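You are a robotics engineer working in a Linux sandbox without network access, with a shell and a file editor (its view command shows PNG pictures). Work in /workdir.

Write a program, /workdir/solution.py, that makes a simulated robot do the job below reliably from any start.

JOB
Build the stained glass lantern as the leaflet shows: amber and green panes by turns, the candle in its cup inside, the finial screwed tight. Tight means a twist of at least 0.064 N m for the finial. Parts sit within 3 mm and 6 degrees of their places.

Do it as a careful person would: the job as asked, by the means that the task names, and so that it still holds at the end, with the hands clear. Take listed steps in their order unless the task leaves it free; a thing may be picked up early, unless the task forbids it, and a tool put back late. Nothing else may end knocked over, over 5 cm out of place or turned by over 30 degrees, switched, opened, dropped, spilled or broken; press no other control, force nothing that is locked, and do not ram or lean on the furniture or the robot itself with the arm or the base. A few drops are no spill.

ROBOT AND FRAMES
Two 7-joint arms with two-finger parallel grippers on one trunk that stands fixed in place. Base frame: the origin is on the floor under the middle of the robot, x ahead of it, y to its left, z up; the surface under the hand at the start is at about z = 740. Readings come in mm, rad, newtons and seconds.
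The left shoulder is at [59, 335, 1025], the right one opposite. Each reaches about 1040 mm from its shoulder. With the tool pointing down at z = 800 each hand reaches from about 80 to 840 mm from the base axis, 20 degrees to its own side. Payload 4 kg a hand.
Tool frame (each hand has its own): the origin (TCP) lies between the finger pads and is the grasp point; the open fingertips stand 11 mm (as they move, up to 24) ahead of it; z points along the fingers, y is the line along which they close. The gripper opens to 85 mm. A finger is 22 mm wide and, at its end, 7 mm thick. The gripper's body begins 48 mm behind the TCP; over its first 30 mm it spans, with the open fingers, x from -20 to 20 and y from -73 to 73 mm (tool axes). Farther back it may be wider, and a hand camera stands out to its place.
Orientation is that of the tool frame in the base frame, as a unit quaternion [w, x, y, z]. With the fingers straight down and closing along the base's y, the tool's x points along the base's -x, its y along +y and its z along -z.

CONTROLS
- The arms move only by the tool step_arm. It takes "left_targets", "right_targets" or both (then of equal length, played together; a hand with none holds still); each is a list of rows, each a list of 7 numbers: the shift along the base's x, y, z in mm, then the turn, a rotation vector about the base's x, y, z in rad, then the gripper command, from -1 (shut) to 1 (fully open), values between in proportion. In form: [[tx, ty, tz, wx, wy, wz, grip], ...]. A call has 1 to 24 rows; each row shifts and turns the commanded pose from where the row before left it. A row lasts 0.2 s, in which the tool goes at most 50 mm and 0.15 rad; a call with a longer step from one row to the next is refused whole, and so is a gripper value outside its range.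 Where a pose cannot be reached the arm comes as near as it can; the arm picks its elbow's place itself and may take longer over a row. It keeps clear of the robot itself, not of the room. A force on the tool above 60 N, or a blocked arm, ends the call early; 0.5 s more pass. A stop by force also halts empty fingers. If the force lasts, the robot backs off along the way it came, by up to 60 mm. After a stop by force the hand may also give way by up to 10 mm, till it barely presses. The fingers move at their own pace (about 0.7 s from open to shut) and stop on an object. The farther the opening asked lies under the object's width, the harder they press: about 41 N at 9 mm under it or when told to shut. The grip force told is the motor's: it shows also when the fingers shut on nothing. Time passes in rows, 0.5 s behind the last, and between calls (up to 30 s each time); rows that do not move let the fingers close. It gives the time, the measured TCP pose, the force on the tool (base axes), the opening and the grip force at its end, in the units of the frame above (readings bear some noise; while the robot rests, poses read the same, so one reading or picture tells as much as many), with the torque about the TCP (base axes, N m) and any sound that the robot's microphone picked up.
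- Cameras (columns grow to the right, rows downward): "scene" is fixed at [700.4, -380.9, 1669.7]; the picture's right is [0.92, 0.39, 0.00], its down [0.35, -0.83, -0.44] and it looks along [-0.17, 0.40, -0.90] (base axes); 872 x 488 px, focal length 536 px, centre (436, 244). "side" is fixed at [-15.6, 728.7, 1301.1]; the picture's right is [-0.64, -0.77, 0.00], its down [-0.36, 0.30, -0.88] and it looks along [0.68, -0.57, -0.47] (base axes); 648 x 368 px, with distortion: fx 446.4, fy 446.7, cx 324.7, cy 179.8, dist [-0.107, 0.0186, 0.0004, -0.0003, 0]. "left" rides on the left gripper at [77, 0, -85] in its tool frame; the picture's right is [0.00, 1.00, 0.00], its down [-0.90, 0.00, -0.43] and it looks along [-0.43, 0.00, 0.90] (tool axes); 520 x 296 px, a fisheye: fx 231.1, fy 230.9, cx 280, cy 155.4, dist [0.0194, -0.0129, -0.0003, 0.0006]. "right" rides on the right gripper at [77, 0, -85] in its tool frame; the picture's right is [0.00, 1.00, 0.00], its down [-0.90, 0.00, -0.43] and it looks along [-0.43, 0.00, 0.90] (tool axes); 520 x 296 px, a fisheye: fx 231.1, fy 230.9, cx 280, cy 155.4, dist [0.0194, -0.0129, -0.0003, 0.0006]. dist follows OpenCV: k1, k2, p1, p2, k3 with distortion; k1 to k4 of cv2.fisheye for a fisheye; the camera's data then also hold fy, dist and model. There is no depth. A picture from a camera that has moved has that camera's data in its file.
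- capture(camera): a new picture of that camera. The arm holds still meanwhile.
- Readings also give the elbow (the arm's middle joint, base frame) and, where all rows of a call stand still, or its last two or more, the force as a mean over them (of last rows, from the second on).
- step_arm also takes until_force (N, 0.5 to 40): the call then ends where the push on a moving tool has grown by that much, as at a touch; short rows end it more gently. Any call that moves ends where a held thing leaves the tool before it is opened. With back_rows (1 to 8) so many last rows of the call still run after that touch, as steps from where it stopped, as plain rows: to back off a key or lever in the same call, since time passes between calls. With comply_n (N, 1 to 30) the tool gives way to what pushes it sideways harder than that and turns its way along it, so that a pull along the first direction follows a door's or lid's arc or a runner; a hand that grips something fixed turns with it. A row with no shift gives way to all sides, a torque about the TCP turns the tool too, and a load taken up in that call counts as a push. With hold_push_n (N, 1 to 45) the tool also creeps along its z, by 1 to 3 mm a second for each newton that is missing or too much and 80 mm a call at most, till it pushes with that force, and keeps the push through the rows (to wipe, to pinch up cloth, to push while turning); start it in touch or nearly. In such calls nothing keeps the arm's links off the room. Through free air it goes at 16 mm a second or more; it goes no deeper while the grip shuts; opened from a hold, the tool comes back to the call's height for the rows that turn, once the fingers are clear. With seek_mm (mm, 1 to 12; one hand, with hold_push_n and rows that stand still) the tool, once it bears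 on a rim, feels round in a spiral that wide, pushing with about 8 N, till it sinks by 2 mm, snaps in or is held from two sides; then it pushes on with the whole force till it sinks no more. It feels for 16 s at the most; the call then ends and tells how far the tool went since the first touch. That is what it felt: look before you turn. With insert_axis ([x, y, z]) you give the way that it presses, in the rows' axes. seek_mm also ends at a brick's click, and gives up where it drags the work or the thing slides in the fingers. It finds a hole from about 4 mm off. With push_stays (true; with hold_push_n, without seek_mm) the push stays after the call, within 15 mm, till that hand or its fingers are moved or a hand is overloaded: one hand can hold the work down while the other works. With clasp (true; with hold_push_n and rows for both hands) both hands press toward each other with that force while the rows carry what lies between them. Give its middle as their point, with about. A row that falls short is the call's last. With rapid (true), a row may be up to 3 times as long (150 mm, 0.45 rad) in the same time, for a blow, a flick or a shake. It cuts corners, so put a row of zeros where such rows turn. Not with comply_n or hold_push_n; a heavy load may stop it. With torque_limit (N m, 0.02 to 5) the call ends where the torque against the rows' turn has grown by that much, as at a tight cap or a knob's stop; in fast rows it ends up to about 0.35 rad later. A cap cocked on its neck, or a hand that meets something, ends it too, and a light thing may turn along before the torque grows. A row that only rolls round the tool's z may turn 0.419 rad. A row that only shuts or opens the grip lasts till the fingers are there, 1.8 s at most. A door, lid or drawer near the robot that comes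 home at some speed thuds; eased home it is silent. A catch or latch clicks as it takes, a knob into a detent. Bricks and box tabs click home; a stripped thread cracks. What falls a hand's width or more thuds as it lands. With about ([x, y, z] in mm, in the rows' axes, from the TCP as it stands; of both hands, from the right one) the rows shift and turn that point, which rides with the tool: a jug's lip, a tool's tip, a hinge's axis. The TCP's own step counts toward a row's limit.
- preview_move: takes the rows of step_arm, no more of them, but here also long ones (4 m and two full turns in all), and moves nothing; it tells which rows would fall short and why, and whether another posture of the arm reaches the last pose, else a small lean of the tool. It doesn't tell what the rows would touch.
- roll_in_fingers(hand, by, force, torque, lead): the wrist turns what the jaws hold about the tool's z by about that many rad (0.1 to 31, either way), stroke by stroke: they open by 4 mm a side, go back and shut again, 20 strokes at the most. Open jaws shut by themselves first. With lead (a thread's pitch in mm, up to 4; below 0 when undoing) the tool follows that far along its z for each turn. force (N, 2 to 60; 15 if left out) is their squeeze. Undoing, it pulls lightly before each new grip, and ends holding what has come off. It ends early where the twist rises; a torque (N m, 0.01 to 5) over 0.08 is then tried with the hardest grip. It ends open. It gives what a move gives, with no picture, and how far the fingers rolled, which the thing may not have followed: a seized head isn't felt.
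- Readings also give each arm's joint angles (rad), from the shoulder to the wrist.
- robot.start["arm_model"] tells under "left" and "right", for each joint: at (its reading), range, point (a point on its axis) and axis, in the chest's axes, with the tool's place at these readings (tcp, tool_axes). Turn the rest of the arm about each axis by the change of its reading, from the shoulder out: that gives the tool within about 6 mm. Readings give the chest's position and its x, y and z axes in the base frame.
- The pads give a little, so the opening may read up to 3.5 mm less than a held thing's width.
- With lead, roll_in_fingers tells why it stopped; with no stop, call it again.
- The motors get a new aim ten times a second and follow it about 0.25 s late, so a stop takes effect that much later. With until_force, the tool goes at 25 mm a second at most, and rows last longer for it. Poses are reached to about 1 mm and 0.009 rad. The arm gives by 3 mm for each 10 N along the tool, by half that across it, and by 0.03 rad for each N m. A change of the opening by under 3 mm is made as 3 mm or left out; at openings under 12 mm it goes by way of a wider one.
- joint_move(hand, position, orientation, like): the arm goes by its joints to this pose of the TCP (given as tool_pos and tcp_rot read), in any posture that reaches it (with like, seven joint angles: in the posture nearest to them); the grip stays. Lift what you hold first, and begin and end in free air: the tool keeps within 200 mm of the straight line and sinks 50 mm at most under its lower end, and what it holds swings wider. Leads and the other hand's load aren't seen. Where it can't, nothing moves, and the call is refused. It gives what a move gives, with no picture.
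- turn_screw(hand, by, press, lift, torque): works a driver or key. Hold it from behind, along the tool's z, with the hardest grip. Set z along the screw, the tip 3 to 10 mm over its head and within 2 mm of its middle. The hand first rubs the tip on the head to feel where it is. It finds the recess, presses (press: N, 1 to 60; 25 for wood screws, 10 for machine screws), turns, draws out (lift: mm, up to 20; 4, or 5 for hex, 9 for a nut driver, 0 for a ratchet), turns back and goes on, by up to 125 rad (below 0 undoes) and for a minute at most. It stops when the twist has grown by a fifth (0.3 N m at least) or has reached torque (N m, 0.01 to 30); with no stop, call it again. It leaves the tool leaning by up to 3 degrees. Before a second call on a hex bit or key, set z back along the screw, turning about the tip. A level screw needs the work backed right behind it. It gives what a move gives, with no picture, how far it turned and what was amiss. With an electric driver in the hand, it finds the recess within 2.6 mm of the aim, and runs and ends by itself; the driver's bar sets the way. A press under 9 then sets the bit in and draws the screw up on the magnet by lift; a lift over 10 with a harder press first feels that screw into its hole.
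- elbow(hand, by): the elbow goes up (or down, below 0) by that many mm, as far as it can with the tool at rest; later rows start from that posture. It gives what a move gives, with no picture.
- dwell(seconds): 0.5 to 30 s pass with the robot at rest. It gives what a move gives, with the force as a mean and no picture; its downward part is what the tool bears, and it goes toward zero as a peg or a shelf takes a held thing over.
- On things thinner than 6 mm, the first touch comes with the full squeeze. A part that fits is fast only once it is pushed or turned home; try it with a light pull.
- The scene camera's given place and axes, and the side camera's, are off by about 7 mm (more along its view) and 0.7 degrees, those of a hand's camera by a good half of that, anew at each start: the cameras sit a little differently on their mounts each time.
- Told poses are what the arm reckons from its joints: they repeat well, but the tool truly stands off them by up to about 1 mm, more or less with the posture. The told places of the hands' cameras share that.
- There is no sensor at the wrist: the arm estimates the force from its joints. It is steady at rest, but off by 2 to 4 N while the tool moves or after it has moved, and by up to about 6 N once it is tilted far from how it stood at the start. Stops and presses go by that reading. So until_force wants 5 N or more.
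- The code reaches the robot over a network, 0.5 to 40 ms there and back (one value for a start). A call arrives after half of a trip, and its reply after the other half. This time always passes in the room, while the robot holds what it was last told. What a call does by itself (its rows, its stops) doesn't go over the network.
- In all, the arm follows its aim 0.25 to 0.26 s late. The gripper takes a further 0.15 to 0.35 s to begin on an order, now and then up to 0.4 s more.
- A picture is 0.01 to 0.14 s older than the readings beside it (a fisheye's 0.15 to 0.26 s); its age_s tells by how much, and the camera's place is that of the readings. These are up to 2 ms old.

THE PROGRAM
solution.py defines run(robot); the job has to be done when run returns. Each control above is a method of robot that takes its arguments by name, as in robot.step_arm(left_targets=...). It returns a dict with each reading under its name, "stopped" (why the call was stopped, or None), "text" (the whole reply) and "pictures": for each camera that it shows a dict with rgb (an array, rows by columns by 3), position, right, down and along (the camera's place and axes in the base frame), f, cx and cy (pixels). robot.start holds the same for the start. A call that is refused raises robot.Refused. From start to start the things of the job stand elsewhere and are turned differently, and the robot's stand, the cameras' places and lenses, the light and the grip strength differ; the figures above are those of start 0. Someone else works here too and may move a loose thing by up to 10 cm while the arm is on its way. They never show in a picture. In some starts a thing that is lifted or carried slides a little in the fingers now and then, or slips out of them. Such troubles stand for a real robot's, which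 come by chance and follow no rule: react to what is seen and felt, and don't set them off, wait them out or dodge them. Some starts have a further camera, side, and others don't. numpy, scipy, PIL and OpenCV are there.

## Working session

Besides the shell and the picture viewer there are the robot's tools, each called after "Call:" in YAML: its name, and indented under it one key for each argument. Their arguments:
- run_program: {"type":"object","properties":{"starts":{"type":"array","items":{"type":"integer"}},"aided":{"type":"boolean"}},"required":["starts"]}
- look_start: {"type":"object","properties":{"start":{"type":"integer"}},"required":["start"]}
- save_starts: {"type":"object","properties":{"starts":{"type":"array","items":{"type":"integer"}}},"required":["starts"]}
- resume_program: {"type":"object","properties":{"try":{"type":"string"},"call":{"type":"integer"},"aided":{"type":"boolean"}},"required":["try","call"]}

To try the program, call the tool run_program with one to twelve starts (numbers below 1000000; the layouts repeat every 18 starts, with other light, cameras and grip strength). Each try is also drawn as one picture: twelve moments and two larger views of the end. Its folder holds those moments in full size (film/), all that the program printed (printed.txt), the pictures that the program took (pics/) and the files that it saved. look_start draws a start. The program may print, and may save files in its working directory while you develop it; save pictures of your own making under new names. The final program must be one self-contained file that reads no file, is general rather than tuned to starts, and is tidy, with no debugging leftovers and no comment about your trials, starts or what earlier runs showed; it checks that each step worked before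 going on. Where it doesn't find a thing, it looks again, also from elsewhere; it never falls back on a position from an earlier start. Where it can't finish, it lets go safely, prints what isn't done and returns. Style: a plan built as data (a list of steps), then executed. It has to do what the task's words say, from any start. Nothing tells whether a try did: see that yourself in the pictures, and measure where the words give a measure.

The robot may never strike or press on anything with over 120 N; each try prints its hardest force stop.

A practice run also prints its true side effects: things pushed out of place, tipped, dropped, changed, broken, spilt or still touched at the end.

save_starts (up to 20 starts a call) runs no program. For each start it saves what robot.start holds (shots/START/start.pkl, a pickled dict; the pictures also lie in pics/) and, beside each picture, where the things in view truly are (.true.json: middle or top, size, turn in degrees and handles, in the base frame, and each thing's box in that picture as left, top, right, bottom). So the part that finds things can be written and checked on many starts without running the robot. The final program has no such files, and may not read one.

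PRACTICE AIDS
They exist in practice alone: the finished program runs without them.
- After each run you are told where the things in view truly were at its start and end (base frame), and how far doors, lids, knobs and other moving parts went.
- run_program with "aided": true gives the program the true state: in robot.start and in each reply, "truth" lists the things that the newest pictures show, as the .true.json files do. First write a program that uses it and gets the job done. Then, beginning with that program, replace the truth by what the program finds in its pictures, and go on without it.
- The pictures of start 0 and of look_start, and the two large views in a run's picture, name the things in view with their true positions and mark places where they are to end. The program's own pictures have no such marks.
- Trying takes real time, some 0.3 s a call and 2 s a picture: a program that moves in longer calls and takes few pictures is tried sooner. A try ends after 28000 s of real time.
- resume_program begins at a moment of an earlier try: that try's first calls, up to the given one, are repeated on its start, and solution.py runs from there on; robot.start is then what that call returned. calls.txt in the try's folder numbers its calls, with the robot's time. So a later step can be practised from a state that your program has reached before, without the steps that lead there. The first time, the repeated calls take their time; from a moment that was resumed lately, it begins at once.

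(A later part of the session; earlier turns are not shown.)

View /workdir/tmp/a.png

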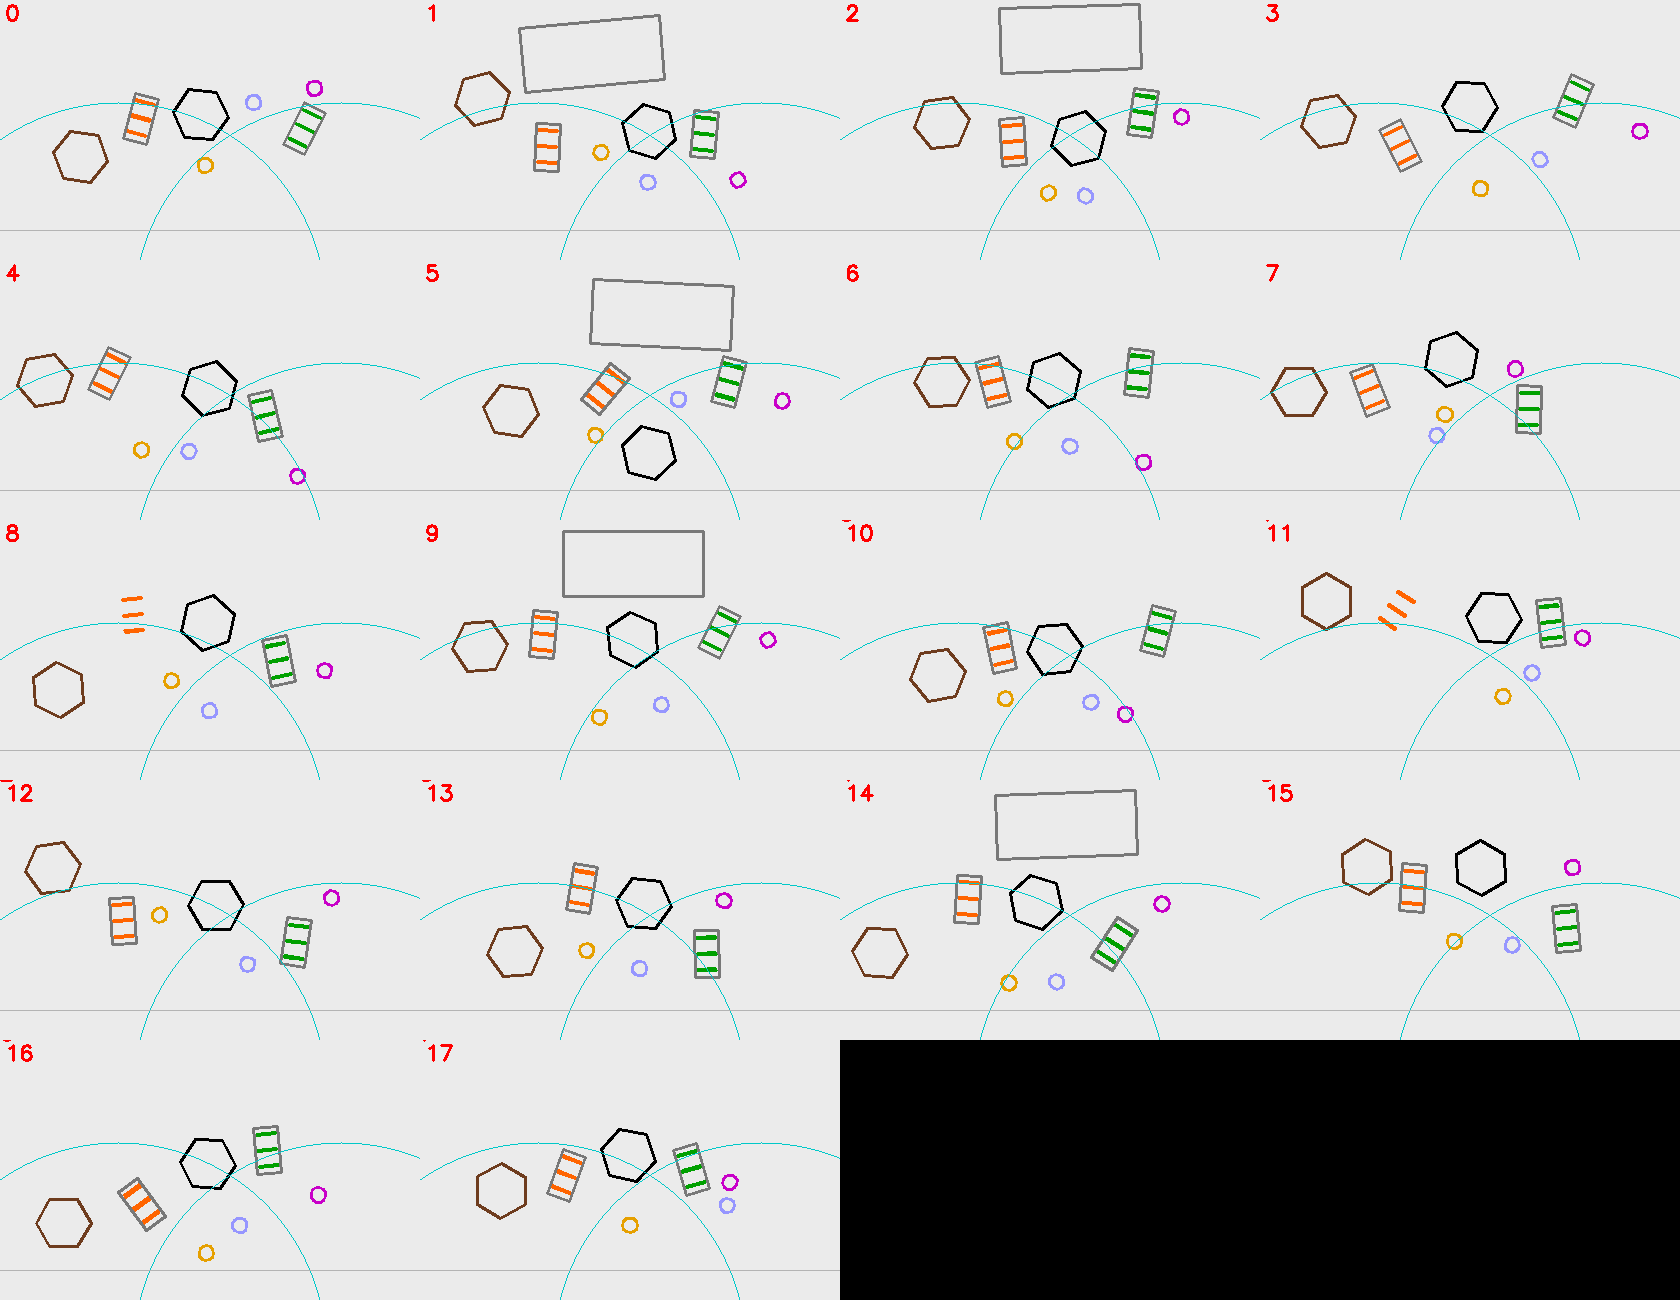

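```bash
mkdir -p /workdir/src && cd /workdir && cat > src/10_geometry.py <<'E'
"""Builds the stained glass lantern: cup, candle, six panes, roof and finial.

Lengths are in mm and angles in degrees unless a name says otherwise. A pose is a 4 x 4 matrix in
the base frame. Each thing has its origin in the middle of its foot, with z along its axis.
"""
import heapq
import itertools
from dataclasses import dataclass, field

import cv2
import numpy as np
from numpy.linalg import inv, norm
from scipy import ndimage
from scipy.spatial.transform import Rotation


class Setback(Exception):
    """A step did not work out; it may be tried again."""


# ------------------------------------------------------------------------------------- geometry

def shift(x=0.0, y=0.0, z=0.0):
    pose = np.eye(4)
    pose[:3, 3] = x, y, z
    return pose


def twist(six):
    """The pose that shifts by six[:3] and turns by the rotation vector six[3:] (rad)."""
    pose = shift(*six[:3])
    pose[:3, :3] = cv2.Rodrigues(np.array(six[3:], float))[0]
    return pose


def turn_x(angle):
    return twist([0, 0, 0, np.radians(angle), 0, 0])


def turn_y(angle):
    return twist([0, 0, 0, 0, np.radians(angle), 0])


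def turn_z(angle):
    return twist([0, 0, 0, 0, 0, np.radians(angle)])


def place(pose):
    return pose[:3, 3]


def apply(pose, points):
    return np.asarray(points, float) @ pose[:3, :3].T + pose[:3, 3]


def rotation_vector(pose):
    return Rotation.from_matrix(pose[:3, :3]).as_rotvec()


def bearing(vector):
    return np.degrees(np.arctan2(vector[1], vector[0]))


def wrap(angle, period=360.0):
    return (angle + period / 2) % period - period / 2


def at_height(pose, z):
    return shift(z=z - pose[2, 3]) @ pose


DOWN = turn_y(180)


def pointing_down(x, y, z, yaw):
    """A tool pose with the fingers down; the camera then stands out towards yaw + 180."""
    return shift(x, y, z) @ turn_z(yaw) @ DOWN
E
cat > src/20_arm.py <<'E'


# ----------------------------------------------------------------------------------------- arms

ROW_SHIFT = 40.0        # per row in free air
ROW_TURN = 0.14         # rad per row
MAX_ROWS = 24
TOUCH = 6.0             # N


def fingertip(width):
    """How far the fingertips stand ahead of the TCP at this opening."""
    return np.sqrt(57.2 ** 2 - (width / 2 - 6.1) ** 2) - 33.0


class Arm:
    """One arm with its gripper. Each move starts from the measured pose."""

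    def __init__(self, robot, side):
        self.robot, self.side = robot, side
        self.sign = 1 if side == "left" else -1
        model = robot.start["arm_model"][side]
        shoulder, elbow, wrist = np.array(model["point"])[[1, 3, 5]]
        self.shoulder = shoulder @ np.array(robot.start["chest axes"]) + robot.start["chest position"]
        self.length = norm(elbow - shoulder) + norm(wrist - elbow)
        self.hand_length = norm(model["tcp"] - wrist)
        self.read(robot.start)
        self.grip = min(self.width / 42.5 - 1, 1.0)
        self.mount = np.eye(4)      # correction of the told camera pose
        self.held = None            # the thing in the fingers ...
        self.hold = None            # ... and its pose in the tool frame

    def read(self, reply):
        w, x, y, z = reply[self.side + "_tcp_rot"]
        self.pose = shift(*reply[self.side + "_tool_pos"])
        self.pose[:3, :3] = Rotation.from_quat([x, y, z, w]).as_matrix()
        self.width = reply[self.side + "_grip_width"]
        self.roll_room = np.mean(reply[self.side + " joints allow a turn about the tool's z of"])
        return reply

    def call(self, control, **arguments):
        return self.read(getattr(self.robot, control)(hand=self.side, **arguments))

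    def wrist(self, pose):
        """The wrist's middle, seen from the shoulder."""
        return apply(pose, [0, 0, -self.hand_length]) - self.shoulder

    def radius(self, z):
        """How far from the shoulder the hand reaches at this height with its fingers down."""
        return np.sqrt((self.length - 8) ** 2 - (z + self.hand_length - self.shoulder[2]) ** 2)

    def within_reach(self, pose):
        """The pose, drawn level towards the shoulder as far as the arm's length demands."""
        wrist = self.wrist(pose)
        most = np.sqrt((self.length - 8) ** 2 - wrist[2] ** 2)
        return shift(*wrist[:2] * min(most / norm(wrist[:2]) - 1, 0)) @ pose

    def course(self, goals, step, turn):
        """Rows along straight lines through the goals, and the last joint's offset (rad) from
        the middle of its range at each. The hand spins the way that keeps this offset least."""
        rows, offsets, start, room = [], [], self.pose, self.roll_room
        for goal in goals:
            change = goal @ inv(start)
            spin = np.arctan2(change[1, 0] - change[0, 1], change[0, 0] + change[1, 1])
            swing = np.radians(wrap(bearing(self.wrist(goal)) - bearing(self.wrist(start))))
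            offset = wrap(room + spin - swing, 2 * np.pi)
            spin, room = offset - room + swing, offset
            lean = rotation_vector(inv(start) @ turn_z(-np.degrees(spin)) @ goal)
            way = place(goal) - place(start)
            count = int(max(norm(way) / step, np.hypot(spin, norm(lean)) / turn)) + 1
            poses = [turn_z(np.degrees(spin * part)) @ start @ twist([0, 0, 0, *lean * part])
                     for part in np.linspace(0, 1, count + 1)]
            rows += [[*way / count, *rotation_vector(b @ inv(a)), self.grip] for a, b in zip(poses, poses[1:])]
            offsets.append(abs(offset))
            start = goal
        return np.array(rows).tolist(), offsets

    def can_pass(self, goals):
        rows, offsets = self.course(goals, step=2000, turn=1.2)
        if max(offsets) > 2.85 or any(norm(self.wrist(goal)) > self.length - 4 for goal in goals):
            return False
        return "every row is in reach" in self.robot.preview_move(**{self.side + "_targets": rows})

    def play(self, rows, **options):
        """Plays the rows; returns why they were stopped, or None."""
        for first in range(0, len(rows), MAX_ROWS):
            targets = {self.side + "_targets": rows[first:first + MAX_ROWS]}
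            stopped = self.read(self.robot.step_arm(**targets, **options))["stopped"]
            if stopped:
                return stopped
        return None

    def move(self, *goals, step=ROW_SHIFT):
        """Moves through free air."""
        stopped = self.play(self.course(goals, step, ROW_TURN)[0])
        miss = inv(self.pose) @ goals[-1]
        if stopped or norm(place(miss)) > 6 or norm(rotation_vector(miss)) > 0.06:
            raise Setback(f"the {self.side} hand did not get to its goal ({stopped or 'out of reach'})")

    def settle(self, goal):
        """Moves, and makes up for what the joints' friction left over."""
        self.move(goal)
        for _ in range(2):
            if norm(place(goal) - place(self.pose)) > 0.6:
                self.move(goal)

    def feel(self, way, step=4.0, force=TOUCH):
        """Shifts the hand slowly by way; returns whether it was stopped by a touch."""
        count = int(norm(way) / step) + 1
        row = [float(part / count) for part in way] + [0.0, 0.0, 0.0, self.grip]
        return self.play([row] * count, until_force=force) is not None

    def rest(self):
        self.play([[0.0] * 6 + [self.grip]])

    def jaws(self, width):
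        self.grip = float(np.clip(width / 42.5 - 1, -1, 1))
        self.rest()
E
python - <<'E'
import pickle,numpy as np
s=pickle.load(open('/workdir/shots/3/start.pkl','rb'))
print([k for k in s])
m=s['arm_model']['left']; P=np.array(m['point']); print(P, m['tcp'], m['range'])
print(np.linalg.norm(P[3]-P[1]),np.linalg.norm(P[5]-P[3]),np.linalg.norm(m['tcp']-P[5]))
for i in range(18):
    s=pickle.load(open(f'/workdir/shots/{i}/start.pkl','rb'))
    print(i,s['left_tool_pos'],s['right_tool_pos'],s.get("left joints allow a turn about the tool's z of"),s.get("right joints allow a turn about the tool's z of"),s['left_joint angles'][6],s['right_joint angles'][6], s['right_elbow'], np.round(np.array(s['arm_model']['right']['axis'][6])@np.array(s['arm_model']['right']['tool_axes'])[2],2),np.round(np.array(s['arm_model']['left']['axis'][6])@np.array(s['arm_model']['left']['tool_axes'])[2],2))
E
```

```text
['stopped', 'text', 'time_s', 'left_tool_pos', 'left_tcp_rot', 'left_wrist_force', 'left_wrist_torque', 'left_grip_width', 'left_finger_force', 'left_joint angles', 'left_elbow', 'right_tool_pos', 'right_tcp_rot', 'right_wrist_force', 'right_wrist_torque', 'right_grip_width', 'right_finger_force', 'right_joint angles', 'right_elbow', 'chest position', 'chest axes', 'pictures', 'arm_model']
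[[  60.   330.  -128.4]
 [  60.8  335.3    0. ]
 [ 144.3  328.9  193.1]
 [ 223.   311.3  387.5]
 [ 371.3  170.3  347.7]
 [ 448.6  100.9  326.8]
 [ 448.7  100.7  159.3]] [448.9, 100.6, 17.3] [[-3.05433, 3.05433], [-2.19911, 2.19911], [-3.05433, 3.05433], [0.03491, 2.53073], [-3.05433, 3.05433], [-2.04204, 2.04204], [-3.05433, 3.05433]]
420.76251021211476 314.4010337133134 309.50029079146276
0 [501.2, 208.6, 1027.4] [488.7, -238.1, 1056.7] None None 2.644 2.471 [246.1, -437.1, 1387.0] -1.0 1.0
1 [503.1, 206.5, 995.3] [411.8, -203.5, 1087.6] None None 2.487 2.519 [161.9, -392.0, 1428.9] -1.0 1.0
2 [531.1, 115.0, 1012.3] [457.8, -293.2, 1055.0] None None 2.51 2.424 [223.9, -504.0, 1371.0] -1.0 1.0
3 [448.7, 100.5, 1042.0] [569.7, -411.7, 1012.2] None None 2.412 -2.492 [315.9, -227.2, 1341.7] -1.0 1.0
4 [429.7, 164.5, 1066.8] [435.1, -148.5, 1086.1] None None 2.466 2.492 [189.9, -343.9, 1425.0] -1.0 1.0
5 [538.8, 69.9, 1065.1] [466.4, -279.8, 1072.8] None None 2.491 2.475 [221.9, -478.0, 1384.0] -1.0 1.0
6 [429.2, 164.7, 1058.4] [467.9, -278.4, 1091.8] None None 2.541 2.531 [211.9, -462.0, 1394.2] -1.0 1.0
7 [481.4, 252.1, 1079.1] [439.6, -135.5, 1098.7] None None 2.843 2.515 [189.1, -324.8, 1424.9] -1.0 1.0
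8 [317.4, 564.3, 1064.4] [506.3, -198.4, 1048.0] None None -2.388 2.531 [253.1, -382.1, 1394.8] -1.0 1.0
9 [521.2, 153.4, 998.9] [469.2, -274.9, 1079.9] None None 2.573 2.496 [221.0, -468.1, 1388.1] -1.0 1.0
10 [436.9, 142.1, 1047.0] [480.1, -255.1, 1018.1] None None 2.512 2.442 [246.1, -459.1, 1380.1] -1.0 1.0
11 [437.3, 616.3, 1044.1] [507.1, -287.8, 1007.4] None None -2.344 2.621 [243.9, -446.0, 1385.0] -1.0 1.0
12 [432.8, 155.6, 1079.6] [468.1, -276.3, 1076.5] None None 2.498 2.485 [222.0, -472.0, 1386.1] -1.0 1.0
13 [511.7, 183.3, 1035.9] [459.6, -289.8, 1096.0] None None 2.566 2.548 [202.1, -471.1, 1394.8] -1.0 1.0
14 [511.2, 183.2, 1033.6] [436.5, -144.8, 1077.5] None None 2.519 2.484 [193.1, -341.0, 1423.9] -1.0 1.0
15 [532.8, 106.1, 1015.2] [458.5, -291.3, 1041.9] None None 2.471 2.393 [232.1, -509.1, 1364.0] -1.0 1.0
16 [440.8, 130.8, 1088.6] [495.9, -221.8, 1025.3] None None 2.536 2.449 [259.7, -425.1, 1383.1] -1.0 1.0
17 [439.8, 135.2, 1082.1] [484.1, -247.5, 1047.9] None None 2.525 2.56 [227.2, -423.1, 1400.0] -1.0 1.0
```

```bash
cd /workdir && python - <<'E'
import re
s=open('src/20_arm.py').read()
s=s.replace('''        self.roll_room = np.mean(reply[self.side + " joints allow a turn about the tool's z of"])
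''','''        self.roll_room = -self.roll_sense * reply[self.side + "_joint angles"][6]
''')
s=s.replace('''        self.read(robot.start)
''','''        self.roll_sense = np.sign(np.dot(model["axis"][6], model["tool_axes"][2]))
        self.read(robot.start)
''')
open('src/20_arm.py','w').write(s)
E
cat > dev/base_things.py <<'E'


# --------------------------------------------------------------------------------------- shapes

def prism(corners, *rings):
    """A convex solid through regular polygons, each given as (radius, z)."""
    angles = np.linspace(0, 2 * np.pi, corners, endpoint=False)
    return np.array([[r * np.cos(a), r * np.sin(a), z] for r, z in rings for a in angles])


def box(x, y, z):
    return np.array(list(itertools.product(x, y, z)), float)


SHAPES = {
    "frame": [prism(6, (83, 0), (83, 14)), prism(6, (71, 14), (71, 115))],
    "cup": [prism(16, (22.5, 0), (22.5, 24))],
    "candle": [prism(16, (19, 0), (19, 35))],
    "pane": [box((-2, 2), (-28, 28), (0, 100))],
    "rack": [box((-70, 70), (-36, 36), (0, 28))],
    "roof": [prism(6, (82, 0), (82, 10), (16, 50)), prism(16, (16, 50), (16, 76))],
    "finial": [prism(16, (12.5, 0), (12.5, 46))],
}


@dataclass(eq=False)
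class Thing:
    name: str
    kind: str
    pose: np.ndarray = None

    @property
    def solids(self):
        return [apply(self.pose, solid) for solid in SHAPES[self.kind]]


TRUE_NAME = {'frame': 'lantern frame', 'cup': 'candle cup', 'candle': 'lantern candle', 'roof': 'lantern roof', 'finial': 'finial', 'rack': 'pane rack'}
def true_poses(thing, truth):
    name = TRUE_NAME.get(thing.kind) or thing.name.split()[0] + ' pane'
    out = []
    for t in truth:
        if t['name'] != name: continue
        yaw = t['yaw'] + (90 if thing.kind in ('pane', 'rack') else 0)
        if thing.pose is not None:
            period = {'pane': 180, 'rack': 180, 'frame': 60, 'roof': 60}.get(thing.kind, 1e-6)
            old = bearing(thing.pose[:3, 1]) - 90
            yaw = old + wrap(yaw - old, period)
        if t['tilt'] > 45 and thing.kind == 'finial':
            if thing.pose is None: P = shift(*t['centre']) @ turn_z(t['yaw']) @ turn_y(-90) @ shift(z=-23)
            else:
                P = thing.pose.copy(); P[:3, 3] = t['centre']; P = P @ shift(z=-23)
        else:
            if t['tilt'] > 20: print('TILTED', t); continue
            P = shift(*t['centre']) @ turn_z(yaw) @ shift(z=-t['size'][2] / 2)
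        out.append(P)
    return out
E
cat > dev/base_job.py <<'E'


# ------------------------------------------------------------------------------------------ job

def gap(points, things):
    """How far each point is from the things, taken as reaching down to the table."""
    least = np.full(len(points), np.inf)
    for solid in (solid for thing in things for solid in thing.solids):
        corners = cv2.convexHull(solid[:, :2].astype(np.float32))[:, 0]
        sides = np.roll(corners, -1, axis=0) - corners
        offsets = points[:, None, :2] - corners
        along = np.clip((offsets * sides).sum(2) / (sides ** 2).sum(1), 0, 1)
        level = norm(offsets - along[..., None] * sides, axis=2).min(1)
        inside = (sides[:, 0] * offsets[..., 1] > sides[:, 1] * offsets[..., 0]).all(1)
        least = np.minimum(least, np.maximum(np.where(inside, -level, level), points[:, 2] - solid[:, 2].max()))
    return least


def hand_points(width):
    """Points on the outside of the hand, in the tool frame."""
    tip, half = fingertip(width), width / 2
    fingers = [box((-11, 0, 11), (-y, y), (z,)) for y, z in
               ((half, tip), (half + 7, tip), (half + 13, tip - 12), (half + 20, tip - 38))]
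    body = box((-20, 20), np.linspace(-half - 31, half + 31, 7), (-48,))
    camera = box((-60, 60, 80, 100), (-22, 0, 22), (-65, -105))
    wrist = prism(8, *((48, z) for z in range(-100, -311, -35)))
    return np.vstack([*fingers, body, camera, wrist])


class Job:
    def __init__(self, robot):
        self.robot = robot
        self.left, self.right = self.arms = Arm(robot, "left"), Arm(robot, "right")
        self.table = 740.0
        self.things = {name: Thing(name, name) for name in ("frame", "cup", "candle", "roof", "finial")}
        self.fitted = []

    def look(self, arm, tag=''):
        arm.rest()
        r = self.robot.capture(camera=arm.side)
        LOG.append(dict(tag=tag, side=arm.side, tool=arm.pose, w=arm.width, pic=r['pictures'][arm.side], truth=r['truth'],
                        held=arm.held and arm.held.name, hold=arm.hold, belief={n: t.pose for n, t in self.things.items()}))
        return r['truth']

    def see(self, thing, truth):
        poses = true_poses(thing, truth)
        if not poses: return False
        P = min(poses, key=lambda P: norm(place(P) - place(thing.pose)))
        d = norm(place(P) - place(thing.pose))
        if d > 4: print('MOVED', thing.name, place(thing.pose).round(1), place(P))
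        thing.pose = P
        return True

    def locate(self, thing, arm, tag):
        if not self.see(thing, self.look(arm, tag)): raise Setback('not seen ' + thing.name)

    def others(self, *skipped):
        held = [arm.held for arm in self.arms]
        return [t for t in self.things.values() if t.pose is not None and t not in skipped and t not in held]

    def level(self, arm):
        top = max(solid[:, 2].max() for thing in self.others() for solid in thing.solids)
        hang = 24 if arm.held is None else max(apply(arm.hold, s)[:, 2].max() for s in SHAPES[arm.held.kind])
        return top + max(hang, 24) + 12

    def over(self, arm, pose):
        return arm.within_reach(at_height(pose, max(self.level(arm), pose[2, 3])))

    def rise(self, arm):
        if arm.pose[2, 3] < self.level(arm) - 3:
            arm.move(self.over(arm, arm.pose))

    def park_pose(self, arm):
        return pointing_down(330, 480 if arm is self.left else -370, self.table + 270, 90 * arm.sign)

    def park(self, arm):
        if norm(place(arm.pose) - place(self.park_pose(arm))) > 20:
            self.rise(arm)
            arm.move(self.park_pose(arm))
            arm.call("elbow", by=100)

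    def travel(self, arm, pose):
        self.park(self.left if arm is self.right else self.right)
        self.rise(arm)
        arm.move(self.over(arm, pose))

    def survey(self):
        truth = []
        for arm, stops in ((self.right, [(560, -100, 300, -60), (560, -330, 300, -150), (420, -330, 220, -250), (520, -200, 200, -90)]),
                           (self.left, [(560, 120, 300, 20), (580, 450, 300, 140), (420, 400, 220, 260), (520, 250, 200, 90)])):
            for x, y, z, yaw in stops:
                arm.move(pointing_down(x, y, self.table + z, yaw))
                truth += self.look(arm, 'survey')
            self.things['frame'].pose = true_poses(self.things['frame'], truth)[0]
            self.park(arm)
        truth = list({(t['name'], round(t['centre'][0] / 8), round(t['centre'][1] / 8)): t for t in truth}.values())
        for t in list(self.things.values()): t.pose = true_poses(t, truth)[-1]
        for colour in ('amber', 'green'):
            poses = sorted(true_poses(Thing(colour + ' pane', 'pane'), truth), key=lambda P: P[0, 3])
            for k, P in enumerate(poses):
                n = f'{colour} pane {k + 1}'; self.things[n] = Thing(n, 'pane', P)
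            n = colour + ' rack'; self.things[n] = Thing(n, 'rack', at_height(poses[1], self.table))

    def choose_grip(self, arms, thing, grips, opening, lift):
        """The arm and the grip (tool pose in the thing's frame) with the most room that is in reach."""
        options = []
        for (rank, arm), (cost, grip) in itertools.product(enumerate(arms), grips):
            tool = thing.pose @ grip
            room = gap(apply(tool, hand_points(opening)), self.others(thing)).min()
            if room > 1:
                options.append((cost + 6 * rank - min(room, 20) + 3 * tool[0, 0] + arm.course([tool], 2000, 1.2)[1][0], len(options), arm, grip))
        for _, _, arm, grip in sorted(options):
            tool = thing.pose @ grip
            if arm.can_pass([self.over(arm, tool), shift(z=lift) @ tool, tool]):
                return arm, grip
        raise Setback(f"no hand can get at the {thing.name}")

    def take(self, thing, arms, grips, opening, width, lift=45):
        for _ in range(4):
            arm, grip = self.choose_grip(arms, thing, grips, opening, lift)
            expected = thing.pose
            self.travel(arm, thing.pose @ grip)
            arm.jaws(opening)
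            self.locate(thing, arm, 'far ' + thing.name)
            if norm(place(thing.pose) - place(expected)) > 15: continue
            near = shift(z=lift) @ thing.pose @ grip
            if near[2, 3] < arm.pose[2, 3] - 15:
                arm.move(near, step=20)
                self.locate(thing, arm, 'near ' + thing.name)
                if norm(place(thing.pose) - place(expected)) > 15: continue
            tool = thing.pose @ grip
            arm.settle(shift(z=lift) @ tool)
            if arm.feel(place(tool) - place(arm.pose), force=8) and arm.pose[2, 3] > tool[2, 3] + 4:
                raise Setback(f"the fingers met something at the {thing.name}")
            arm.jaws(width - 12)
            if abs(arm.width - width) > 3.5: raise Setback(f'grip on {thing.name} reads {arm.width}')
            arm.held, arm.hold = thing, inv(arm.pose) @ thing.pose
            arm.hold[1, 3] -= apply(arm.hold, [0, 0, 0])[1]
            self.see_held(arm, self.look(arm, 'grip ' + thing.name))
            return arm
        raise Setback(f"the {thing.name} keeps moving")

    def lift(self, arm):
        arm.move(shift(z=32) @ arm.pose, step=10)
        self.rise(arm)

    def see_held(self, arm, truth):
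        thing = arm.held
        thing.pose = arm.pose @ arm.hold
        name = TRUE_NAME.get(thing.kind) or thing.name.split()[0] + ' pane'
        c = [t for t in truth if t['name'] == name]
        if not c: print('held not seen'); return
        mid = apply(thing.pose, [0, 0, c[0]['size'][2] / 2])
        t = min(c, key=lambda t: norm(t['centre'] - mid))
        d = inv(arm.pose)[:3, :3] @ (t['centre'] - mid)
        print('  held', thing.name, 'off in tool', d.round(1), 'tilt', t['tilt'], 'w', arm.width)
        if thing.kind != 'frame': arm.hold = shift(d[0], 0, d[2]) @ arm.hold

    def let_go(self, arm, opening):
        arm.held.pose = arm.pose @ arm.hold
        arm.held = None
        arm.jaws(opening)
        arm.move(arm.pose @ shift(z=-30), step=12)

    def fit(self, arm, base, seats, entry, travel_end, opening, aside=False):
        """Puts the held thing on its seat on base. seats: (cost, pose of the thing in base's frame)."""
        thing = arm.held
        tool = lambda seat, up: shift(z=up) @ base.pose @ seat @ inv(arm.hold)
        for cost, seat in sorted(seats, key=lambda s: s[0] + arm.course([tool(s[1], 0)], 2000, 1.2)[1][0]):
            if arm.can_pass([self.over(arm, tool(seat, 0)), tool(seat, entry), tool(seat, travel_end)]): break
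        else: raise Setback('no way to the seat')
        if aside:
            side = tool(seat, entry) @ shift(y=190 * np.sign(tool(seat, 0)[:3, 1] @ (arm.shoulder - place(base.pose))))
            self.travel(arm, side)
            self.locate(base, arm, 'aside ' + thing.name)
        self.travel(arm, tool(seat, entry))
        for attempt in range(4):
            arm.move(tool(seat, entry), step=15)
            truth = self.look(arm, 'hover ' + thing.name)
            self.see(base, truth); self.see_held(arm, truth)
            arm.settle(tool(seat, entry))
            stop = arm.feel([0, 0, travel_end - entry + 3])
            stop = stop or arm.feel([0, 0, -9], step=1, force=5)
            short = arm.pose[2, 3] - tool(seat, travel_end)[2, 3]
            print('  fit', thing.name, 'stop', stop, 'short %.1f' % short, place(arm.pose))
            if short < 3: break
        else: raise Setback('does not go in')
        return seat

    def release(self, arm, opening):
        thing = arm.held
        arm.feel([0, 0, 1.2])
        self.let_go(arm, opening)
        self.rise(arm)
        self.see(thing, self.look(arm, 'done ' + thing.name))
        print('  done', thing.name, (inv(self.things['frame'].pose) @ thing.pose)[:3, 3].round(1))
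        self.fitted.append(thing)

    def round_grips(self, height):
        return [(0, pointing_down(0, 0, height, yaw)) for yaw in range(0, 360, 15)]

    def by_distance(self, thing):
        return sorted(self.arms, key=lambda arm: norm((place(thing.pose) - arm.shoulder)[:2]))

    def fit_round(self, name, height, width, seat_z):
        thing, frame = self.things[name], self.things['frame']
        arms = self.by_distance(thing)
        ok = [a for a in arms if norm((place(frame.pose) - a.shoulder)[:2]) < 690 and norm((place(thing.pose) - a.shoulder)[:2]) < 700]
        if not ok:
            self.fetch_frame(arms[:1], 680)
            ok = arms[:1]
        arm = self.take(thing, ok, self.round_grips(height), width + 22, width)
        self.lift(arm)
        own = bearing((DOWN @ arm.hold)[:3, 0])
        seats = [(0, shift(z=seat_z) @ turn_z(yaw + own)) for yaw in range(0, 360, 60)]
        self.fit(arm, frame, seats, 127 - seat_z, 0, width + 12)
        self.release(arm, width + 12)

    def fetch_frame(self, arms=None, radius=605):
        arms = arms or self.arms
        frame = self.things['frame']
        xs, ys = np.arange(390, 800, 5.0), np.arange(-200, 250, 5.0)
        grid = box(xs, ys, (self.table,))
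        near = np.max([norm(grid[:, :2] - arm.shoulder[:2], axis=1) for arm in arms], axis=0) < radius
        room = gap(grid, self.others(frame, *self.fitted)) - 83
        start = norm(grid[:, :2] - place(frame.pose)[:2], axis=1).argmin()
        if near[start]: return
        todo, came = [(0.0, start, None)], {}
        while todo:
            cost, node, parent = heapq.heappop(todo)
            if node in came: continue
            came[node] = parent
            if near[node] and room[node] > 12: break
            for dx, dy in itertools.product((-1, 0, 1), repeat=2):
                i, j = node // len(ys) + dx, node % len(ys) + dy
                if 0 <= i < len(xs) and 0 <= j < len(ys) and room[i * len(ys) + j] > min(room[start] - 1, 3):
                    heapq.heappush(todo, (cost + np.hypot(dx, dy) * (1 + max(20 - room[i * len(ys) + j], 0) / 4), i * len(ys) + j, node))
        else: raise Setback('no way for the frame')
        path = [node]
        while came[path[-1]] is not None: path.append(came[path[-1]])
        path = grid[path[::6][::-1], :2]
        print('drag', place(frame.pose), path.tolist())
        ahead = bearing(path[-1] - place(frame.pose)[:2]) - bearing(frame.pose[:3, 0])
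        grips = [(abs(wrap(a - ahead)) / 5, turn_z(a) @ pointing_down(65, 0, 114, yaw)) for a in range(0, 360, 60) for yaw in (90, -90)]
        arm = self.take(frame, self.by_distance(frame), grips, 40, 14, lift=40)
        offset = place(arm.pose)[:2] - place(frame.pose)[:2]
        for point in path:
            if arm.feel([*(point + offset - place(arm.pose)[:2]), 0], step=5, force=15): raise Setback('the frame is stuck')
        self.see_held(arm, self.look(arm, 'dragged'))
        old = frame.pose
        self.let_go(arm, 40)
        for t in self.fitted: t.pose = frame.pose @ inv(old) @ t.pose
        self.rise(arm)
        self.locate(frame, arm, 'after drag')
        print('frame at', place(frame.pose), bearing(frame.pose[:3, 0]))

    def fit_pane(self, name, face):
        pane, frame = self.things[name], self.things['frame']
        grips = [(abs(lean) / 2, pointing_down(0, 0, 102, yaw) @ turn_y(lean)) for yaw in (0, 180) for lean in (0, -12, 12)]
        arm = self.take(pane, self.by_distance(pane)[:1], grips, 72, 56)
        self.lift(arm)
        seats = []
        for flip in (0, 180):
            seat = turn_z(30 + 60 * face) @ shift(56, 0, 14) @ turn_z(flip)
            tool = seat @ inv(arm.hold)
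            seats.append((10 * (tool[:2, 0] @ seat[:2, 3] > 0), seat))
        self.fit(arm, frame, seats, 113, 19, 64)
        self.release(arm, 64)

    def fit_roof(self):
        roof, frame = self.things['roof'], self.things['frame']
        grips = [(abs(lean) / 2, pointing_down(0, 0, 68, yaw) @ turn_y(lean)) for yaw in range(0, 360, 30) for lean in (0, -12, 12)]
        arm = self.take(roof, self.by_distance(roof)[:1], grips, 55, 32)
        self.lift(arm)
        self.fit(arm, frame, [(0, shift(z=107) @ turn_z(a)) for a in range(0, 360, 60)], 20, 0, 50, aside=True)
        self.release(arm, 50)

    def set_down(self, arm, pose, opening):
        tool = pose @ inv(arm.hold)
        self.travel(arm, tool)
        self.see_held(arm, self.look(arm, 'carry ' + arm.held.name))
        arm.move(shift(z=30) @ tool, step=20)
        arm.feel([0, 0, -25]) or arm.feel([0, 0, -12], step=1, force=5)
        print('  set down', arm.pose[2, 3] - tool[2, 3])
        arm.feel([0, 0, 1.0])
        self.let_go(arm, opening)

    def stand_finial(self):
        finial, arm = self.things['finial'], self.left
        lying = lambda x, y, yaw: shift(x, y, self.table + 12.5) @ turn_z(yaw) @ turn_y(-90) @ shift(z=-23)
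        slant = turn_y(90) @ pointing_down(-9.5, 0, -2.5, 180) @ turn_y(45) @ shift(z=-24)
        best = []
        for x, y, side in itertools.product(range(360, 520, 20), range(0, 300, 20), (90, -90)):
            if norm([x, y] - self.right.shoulder[:2]) > 650 or norm([x, y] - arm.shoulder[:2]) < 380: continue
            pose = lying(x, y, bearing([x, y] - arm.shoulder[:2]) + side)
            stood = shift(x, y, self.table) @ turn_z(bearing(-pose[:3, 2])) @ turn_y(0)
            tools = [pose @ slant, stood @ slant]
            room = min(gap(apply(t, hand_points(45)), self.others(finial)).min() for t in tools)
            best.append((-min(room, 40) + (side < 0), len(best), pose, stood))
        _, _, pose, stood = min(best)
        print('turning spot', min(best)[0], place(pose), (pose @ slant)[:3, :3].round(2), (stood @ slant)[:3, :3].round(2))
        grips = [(0, turn_y(90) @ pointing_down(-20, 0, 15, yaw)) for yaw in (0, 180)]
        carrier = self.take(finial, self.by_distance(finial)[:1], grips, 45, 24.5)
        self.lift(carrier)
        self.set_down(carrier, pose, 45)
        self.take(finial, [arm], [(0, slant)], 45, 24.5)
        arm.move(shift(z=50) @ arm.pose, step=10)
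        tool = stood @ inv(arm.hold)
        arm.move(shift(z=50) @ tool)
        self.see_held(arm, self.look(arm, 'turned'))
        arm.feel([0, 0, -45]) or arm.feel([0, 0, -12], step=1, force=5)
        print('  stood', arm.pose[2, 3] - tool[2, 3])
        arm.feel([0, 0, 1.0])
        self.let_go(arm, 45)
        arm.move(shift(z=20) @ arm.pose)
        self.locate(finial, arm, 'stood')
        arm.move(shift(z=70) @ finial.pose @ pointing_down(0, 0, 50, bearing((inv(finial.pose) @ arm.pose)[:3, 1]) - 90))

    def screw_finial(self):
        finial, roof = self.things['finial'], self.things['roof']
        arm = self.take(finial, [self.left], self.round_grips(29), 45, 24.5)
        self.lift(arm)
        self.fit(arm, roof, [(0, shift(z=70) @ turn_z(a)) for a in range(0, 360, 30)], 18, 0, 45)
        arm.held = None
        total = 0
        for _ in range(3):
            r = arm.call('roll_in_fingers', by=31, force=15, torque=0.15, lead=1.0)
            total += r['fingers rolled']
            print('  rolled', r['fingers rolled'], r['strokes'], r['stopped'], r['time_s'])
            if r['stopped']: break
        arm.jaws(50)
        arm.move(shift(z=50) @ arm.pose, step=12)
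        self.see(finial, self.look(arm, 'screwed'))
        print('  finial', (inv(self.things['frame'].pose) @ finial.pose)[:3, 3].round(1))
        self.park(arm)


PLAN = [
    ("survey", Job.survey, ()),
    ("cup", Job.fit_round, ("cup", 30, 44, 34)),
    ("candle", Job.fit_round, ("candle", 45.5, 37.5, 37)),
    ("frame", Job.fetch_frame, ()),
    *[(f"amber {k}", Job.fit_pane, (f"amber pane {k + 1}", 2 * k)) for k in range(3)],
    *[(f"green {k}", Job.fit_pane, (f"green pane {k + 1}", 2 * k + 1)) for k in range(3)],
    ("roof", Job.fit_roof, ()),
    ("stand", Job.stand_finial, ()),
    ("screw", Job.screw_finial, ()),
]
LOG = []

class Spy:
    def __init__(s, robot): s.robot, s.start, s.Refused, s.t = robot, robot.start, robot.Refused, 0
    def __getattr__(s, name):
        def call(**kw):
            r = getattr(s.robot, name)(**kw)
            s.t = r.get('time_s', s.t)
            extra = [l for l in r['text'].split('\n') if not l.startswith(('left_', 'right_', 'left joints', 'right joints', 'time_s', 'chest', 'stops so', 'hardest', 'stopped in row', 'taken', 'every row'))]
            if extra: print('   >>', name, s.t, extra)
            return r
        return call

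def run(robot):
    import pickle, traceback, time
    spy = Spy(robot); t0 = time.time()
    job = Job(spy)
    try:
        for name, action, arguments in PLAN:
            print('==', name, spy.t, round(time.time() - t0))
            action(job, *arguments)
    except Exception:
        print(traceback.format_exc()[-900:])
        for arm in job.arms:
            print(job.look(arm, 'fail') and 0, place(arm.pose), arm.width)
    pickle.dump(LOG, open('log.pkl', 'wb'))
E
cat src/10_geometry.py src/20_arm.py dev/base_things.py dev/base_job.py > solution.py && python -c "import solution"
```

```text
(no output)
```

Call:
run_program:
  starts: [0]
  aided: true

```text
start 0: the program ran to its end; ended at 92 s after 76 calls; force stops 0; side effects: ln frame is still touched; picture: runs/014_start0/film.png
truly, at the start (base frame, mm): lantern frame middle [646.0, 88.0, 797.0], turned 85.0 degrees; candle cup middle [494.0, 74.0, 752.0], turned -109.0 degrees; lantern candle middle [682.0, -71.0, 761.0], turned -141.0 degrees; amber pane middle [589.0, 280.0, 798.0], turned -105.0 degrees; amber pane middle [636.0, 267.0, 798.0], turned -105.0 degrees; amber pane middle [682.0, 255.0, 798.0], turned -105.0 degrees; green pane middle [563.0, -201.0, 798.0], turned -117.0 degrees; green pane middle [606.0, -224.0, 798.0], turned -117.0 degrees; green pane middle [648.0, -246.0, 798.0], turned -117.0 degrees; lantern roof middle [519.0, 448.0, 778.0], turned 81.0 degrees; finial middle [725.0, -253.0, 752.0], turned 68.0 degrees; pane rack middle [634.0, 268.0, 754.0], turned -105.0 degrees; pane rack middle [604.0, -223.0, 754.0], turned -117.0 degrees
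truly, at the end (base frame, mm): lantern frame middle [672.0, 98.0, 797.0], turned 85.0 degrees; candle cup middle [673.0, 98.0, 786.0], turned 9.0 degrees; lantern candle middle [682.0, -71.0, 761.0], turned -141.0 degrees; amber pane middle [589.0, 280.0, 798.0], turned -105.0 degrees; amber pane middle [636.0, 267.0, 798.0], turned -105.0 degrees; amber pane middle [682.0, 255.0, 798.0], turned -105.0 degrees; green pane middle [563.0, -201.0, 798.0], turned -117.0 degrees; green pane middle [606.0, -224.0, 798.0], turned -117.0 degrees; green pane middle [648.0, -246.0, 798.0], turned -117.0 degrees; lantern roof middle [519.0, 448.0, 778.0], turned 81.0 degrees; finial middle [725.0, -253.0, 752.0], turned 68.0 degrees; pane rack middle [634.0, 268.0, 754.0], turned -105.0 degrees; pane rack middle [604.0, -223.0, 754.0], turned -117.0 degrees; lantern leaflet middle [901.0, -72.0, 873.0], turned -89.0 degrees
== survey 0 0
   >> elbow 18.5 ['right hand out of reach, approached as far as the arm can: row 1']
   >> elbow 39.3 ['left hand out of reach, approached as far as the arm can: row 1']
== cup 39.3 35
  held cup off in tool [ 0.4 -0.1 -0. ] tilt 0 w 43.6
  held cup off in tool [-0.5 -0.4 -0.3] tilt 0 w 43.6
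  fit cup stop True short 0.7 [646.8  87.3 804.3]
  done cup [-1.  -0.1 34.5]
== candle 75.0 74
drag [646.   88.  739.5] [[640.0, 85.0], [610.0, 60.0]]
  held frame off in tool [-0.9 63.9 -0. ] tilt 0 w 14.4
Traceback (most recent call last):
  File "solution.py", line 621, in run
    action(job, *arguments)
    ~~~~~~^^^^^^^^^^^^^^^^^
  File "solution.py", line 462, in fit_round
    self.fetch_frame(arms[:1], 680)
    ~~~~~~~~~~~~~~~~^^^^^^^^^^^^^^^
  File "solution.py", line 500, in fetch_frame
    if arm.feel([*(point + offset - place(arm.pose)[:2]), 0], step=5, force=15): raise Setback('the frame is stuck')
                                                                                 ^^^^^^^^^^^^^^^^^^^^^^^^^^^^^^^^^^^
<run_path>.Setback: the frame is stuck

0 [614.7  71.5 851.6] 14.4
0 [ 329.9 -369.9 1009.9] 85.2
```

```bash
cd /workdir && python - <<'E'
s=open('dev/base_job.py').read()
s=s.replace("            arm.hold[1, 3] -= apply(arm.hold, [0, 0, 0])[1]\n","            arm.hold[1, 3] += inv(grip)[1, 3] - arm.hold[1, 3]\n")
open('dev/base_job.py','w').write(s)
E
cat src/10_geometry.py src/20_arm.py dev/base_things.py dev/base_job.py > solution.py && python -c "import solution"
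```

```text
(no output)
```

Call:
run_program:
  starts: [0]
  aided: true

```text
start 0: the program ran to its end; ended at 465 s after 394 calls; force stops 0; side effects: none; picture: runs/015_start0/film.png
truly, at the start (base frame, mm): lantern frame middle [646.0, 88.0, 797.0], turned 85.0 degrees; candle cup middle [494.0, 74.0, 752.0], turned -109.0 degrees; lantern candle middle [682.0, -71.0, 761.0], turned -141.0 degrees; amber pane middle [589.0, 280.0, 798.0], turned -105.0 degrees; amber pane middle [636.0, 267.0, 798.0], turned -105.0 degrees; amber pane middle [682.0, 255.0, 798.0], turned -105.0 degrees; green pane middle [563.0, -201.0, 798.0], turned -117.0 degrees; green pane middle [606.0, -224.0, 798.0], turned -117.0 degrees; green pane middle [648.0, -246.0, 798.0], turned -117.0 degrees; lantern roof middle [519.0, 448.0, 778.0], turned 81.0 degrees; finial middle [725.0, -253.0, 752.0], turned 68.0 degrees; pane rack middle [634.0, 268.0, 754.0], turned -105.0 degrees; pane rack middle [604.0, -223.0, 754.0], turned -117.0 degrees
truly, at the end (base frame, mm): lantern frame middle [548.0, 14.0, 797.0], turned 87.0 degrees; candle cup middle [548.0, 13.0, 786.0], turned 11.0 degrees; lantern candle middle [548.0, 13.0, 799.0], turned 71.0 degrees; amber pane middle [522.0, 64.0, 804.0], turned -153.0 degrees; amber pane middle [518.0, -33.0, 804.0], turned -33.0 degrees; amber pane middle [605.0, 10.0, 804.0], turned 87.0 degrees; green pane middle [493.0, 16.0, 804.0], turned 87.0 degrees; green pane middle [574.0, -36.0, 804.0], turned -153.0 degrees; green pane middle [578.0, 61.0, 804.0], turned 147.0 degrees; lantern roof middle [548.0, 13.0, 885.0], turned -93.0 degrees; finial middle [362.0, 77.0, 752.0], turned -33.0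 degrees; pane rack middle [634.0, 268.0, 754.0], turned -105.0 degrees; pane rack middle [604.0, -223.0, 754.0], turned -117.0 degrees
6.0
  fit green pane 1 stop True short 0.1 [493.3  16.7 874.9]
MOVED green pane 1 [493.5  16.  773.4] [493.  16. 754.]
  done green pane 1 [-0.9 55.  14.5]
== green 1 301.4 339
  held green pane 2 off in tool [ 0.  -0.2  0. ] tilt 2 w 56.0
  held green pane 2 off in tool [ 0.3  0.4 -0.4] tilt 2 w 56.0
  fit green pane 2 stop True short 1.0 [573.6 -36.5 875.2]
MOVED green pane 2 [573.6 -36.5 773.7] [574. -36. 754.]
  done green pane 2 [-48.6 -28.6  14.5]
== green 2 330.9 375
  held green pane 3 off in tool [-0.1 -0.4  0. ] tilt 2 w 56.0
  held green pane 3 off in tool [ 0.  -0.   0.2] tilt 2 w 56.0
  fit green pane 3 stop True short 12.5 [578.3  61.1 887.3]
  held green pane 3 off in tool [-0.2 -0.2 -0.3] tilt 1 w 56.0
  fit green pane 3 stop True short 0.6 [578.6  61.5 875.1]
MOVED green pane 3 [579.1  61.5 773.1] [578.  61. 754.]
  done green pane 3 [ 48.5 -27.5  14.5]
== roof 371.2 427
   >> elbow 375.4 ['right hand out of reach, approached as far as the arm can: row 1']
  held roof off in tool [ 0.1  1.3 -0. ] tilt 0 w 32.0
  held roof off in tool [-0.2  1.1 -0.2] tilt 0 w 32.0
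  fit roof stop True short 1.0 [548.3  13.7 915.8]
  done roof [-1.000e+00 -1.000e-01  1.075e+02]
== stand 415.2 464
turning spot -40 [374.87932259  97.53869321 752.5       ] [[ 0.46  0.76  0.46]
 [ 0.54 -0.65  0.54]
 [ 0.71  0.   -0.71]] [[ 0.46  0.76 -0.46]
 [ 0.54 -0.65 -0.54]
 [-0.71  0.   -0.71]]
   >> elbow 419.9 ['left hand out of reach, approached as far as the arm can: row 1']
  held finial off in tool [-0.6  0.8  0. ] tilt 89 w 24.8
  held finial off in tool [ 0.2  0.2 -0.7] tilt 89 w 24.8
  set down -0.500913976532388
   >> preview_move 463.1 ['left hand would fall short: row 3, 4, 5 (row 3: the arm would meet the other arm; short by 112.0 mm and 0.716 rad; another posture of the arm reaches the last pose)']
Traceback (most recent call last):
  File "solution.py", line 621, in run
    action(job, *arguments)
    ~~~~~~^^^^^^^^^^^^^^^^^
  File "solution.py", line 558, in stand_finial
    self.take(finial, [arm], [(0, slant)], 45, 24.5)
    ~~~~~~~~~^^^^^^^^^^^^^^^^^^^^^^^^^^^^^^^^^^^^^^^
  File "solution.py", line 372, in take
    arm, grip = self.choose_grip(arms, thing, grips, opening, lift)
                ~~~~~~~~~~~~~~~~^^^^^^^^^^^^^^^^^^^^^^^^^^^^^^^^^^^
  File "solution.py", line 368, in choose_grip
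    raise Setback(f"no hand can get at the {thing.name}")
<run_path>.Setback: no hand can get at the finial

0 [ 329.5  479.9 1009.5] 50.0
0 [361.1  81.5 796.7] 45.2
```

```bash
cd /workdir && head -52 runs/015_start0/printed.txt | cut -c1-160; ls -la runs/015_start0; du -sh runs; df -h . | tail -1
```

```text
== survey 0 0
   >> elbow 18.5 ['right hand out of reach, approached as far as the arm can: row 1']
   >> elbow 37.8 ['left hand out of reach, approached as far as the arm can: row 1']
== cup 37.8 32
  held cup off in tool [ 0.9 -0.4  0. ] tilt 0 w 43.6
  held cup off in tool [-0.6 -0.5  0.1] tilt 0 w 43.6
  fit cup stop True short 0.7 [645.6  88.  804.7]
  done cup [-1.  -0.1 34.5]
== candle 72.2 71
drag [646.   88.  739.5] [[640.0, 85.0], [610.0, 60.0]]
  held frame off in tool [-0.5 -2.1 -0. ] tilt 0 w 14.4
  held frame off in tool [ 1.  -2.2 -1. ] tilt 0 w 14.4
frame at [607.   62.  739.5] 86.0
   >> elbow 99.8 ['left hand out of reach, approached as far as the arm can: row 1']
  held candle off in tool [0.1 0.2 0. ] tilt 0 w 38.0
  held candle off in tool [-0.5  0.1  0.1] tilt 0 w 38.0
  fit candle stop True short 1.3 [608.   62.  822.7]
  done candle [ 0.1 -1.  38.5]
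== frame 134.0 131
drag [607.   62.  739.5] [[580.0, 35.0], [550.0, 15.0]]
   >> preview_move 134.0 ['left hand would fall short: row 3, 4, 5 (row 3: the arm would meet the other arm; short by 68.0 mm and 0.489 rad; no clear posture re
   >> preview_move 134.0 ['left hand would fall short: row 1, 2, 3 (row 1: the arm would meet the other arm; short by 67.0 mm and 0.052 rad; no clear posture re
  held frame off in tool [-0.1 -2.5 -0. ] tilt 0 w 14.4
  held frame off in tool [ 0.7 -2.5 -1.6] tilt 0 w 14.4
frame at [548.   14.  739.5] 87.0
== amber 0 155.3 158
   >> elbow 158.9 ['right hand out of reach, approached as far as the arm can: row 1']
  held amber pane 1 off in tool [-0.  -0.4  0. ] tilt 2 w 56.0
  held amber pane 1 off in tool [ 0.  -0.4  0.3] tilt 2 w 56.0
  fit amber pane 1 stop True short 1.1 [522.4  64.6 875.5]
MOVED amber pane 1 [522.   64.7 773.7] [522.  64. 754.]
  done amber pane 1 [48.6 28.6 14.5]
== amber 1 186.2 197
  held amber pane 2 off in tool [ 0.  -0.4 -0. ] tilt 2 w 56.0
  held amber pane 2 off in tool [ 0.5  0.4 -0. ] tilt 2 w 56.0
  fit amber pane 2 stop True short 36.3 [517.6 -32.9 910.6]
  held amber pane 2 off in tool [0.1 0.  0.5] tilt 1 w 56.0
  fit amber pane 2 stop True short 0.6 [517.4 -33.8 875.4]
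MOVED amber pane 2 [517.7 -33.6 773.8] [518. -33. 754.]
  done amber pane 2 [-48.5  27.5  14.5]
== amber 2 225.5 248
  held amber pane 3 off in tool [-0.3 -0.3 -0. ] tilt 2 w 56.0
  held amber pane 3 off in tool [ 0.7 -0.1  0.3] tilt 2 w 56.0
  fit amber pane 3 stop True short 47.3 [603.7  11.5 922.8]
  held amber pane 3 off in tool [-0.2  0.2 -0.5] tilt 2 w 56.0
  fit amber pane 3 stop True short 0.5 [604.   10.5 875.5]
MOVED amber pane 3 [604.5  10.  773.8] [605.  10. 754.]
  done amber pane 3 [ -1.  -57.1  14.5]
== green 0 266.6 298
   >> elbow 271.0 ['left hand out of reach, approached as far as the arm can: row 1']
  held green pane 1 off in tool [-0.9  0.3  0. ] tilt 2 w 56.0
  held green pane 1 off in tool [ 0.3 -0.3 -0.4] tilt 2 w 56.0
total 31020
drwxr-xr-x  4 agent agent     4096 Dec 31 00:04 .
drwxr-xr-x 16 agent agent     4096 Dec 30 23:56 ..
-rw-r--r--  1 agent agent     8089 Jan  1  1970 calls.txt
drwxr-xr-x  2 agent agent     4096 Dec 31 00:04 film
-rw-r--r--  1 agent agent  1485226 Jan  1  1970 film.png
-rw-r--r--  1 agent agent 30212428 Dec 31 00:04 log.pkl
drwxr-xr-x  2 agent agent     4096 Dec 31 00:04 pics
-rw-r--r--  1 agent agent     5613 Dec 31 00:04 printed.txt
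-rw-r--r--  1 agent agent    28389 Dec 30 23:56 solution.py
235M	runs
/dev/vda        252G  1.7G   80G   3% /
```

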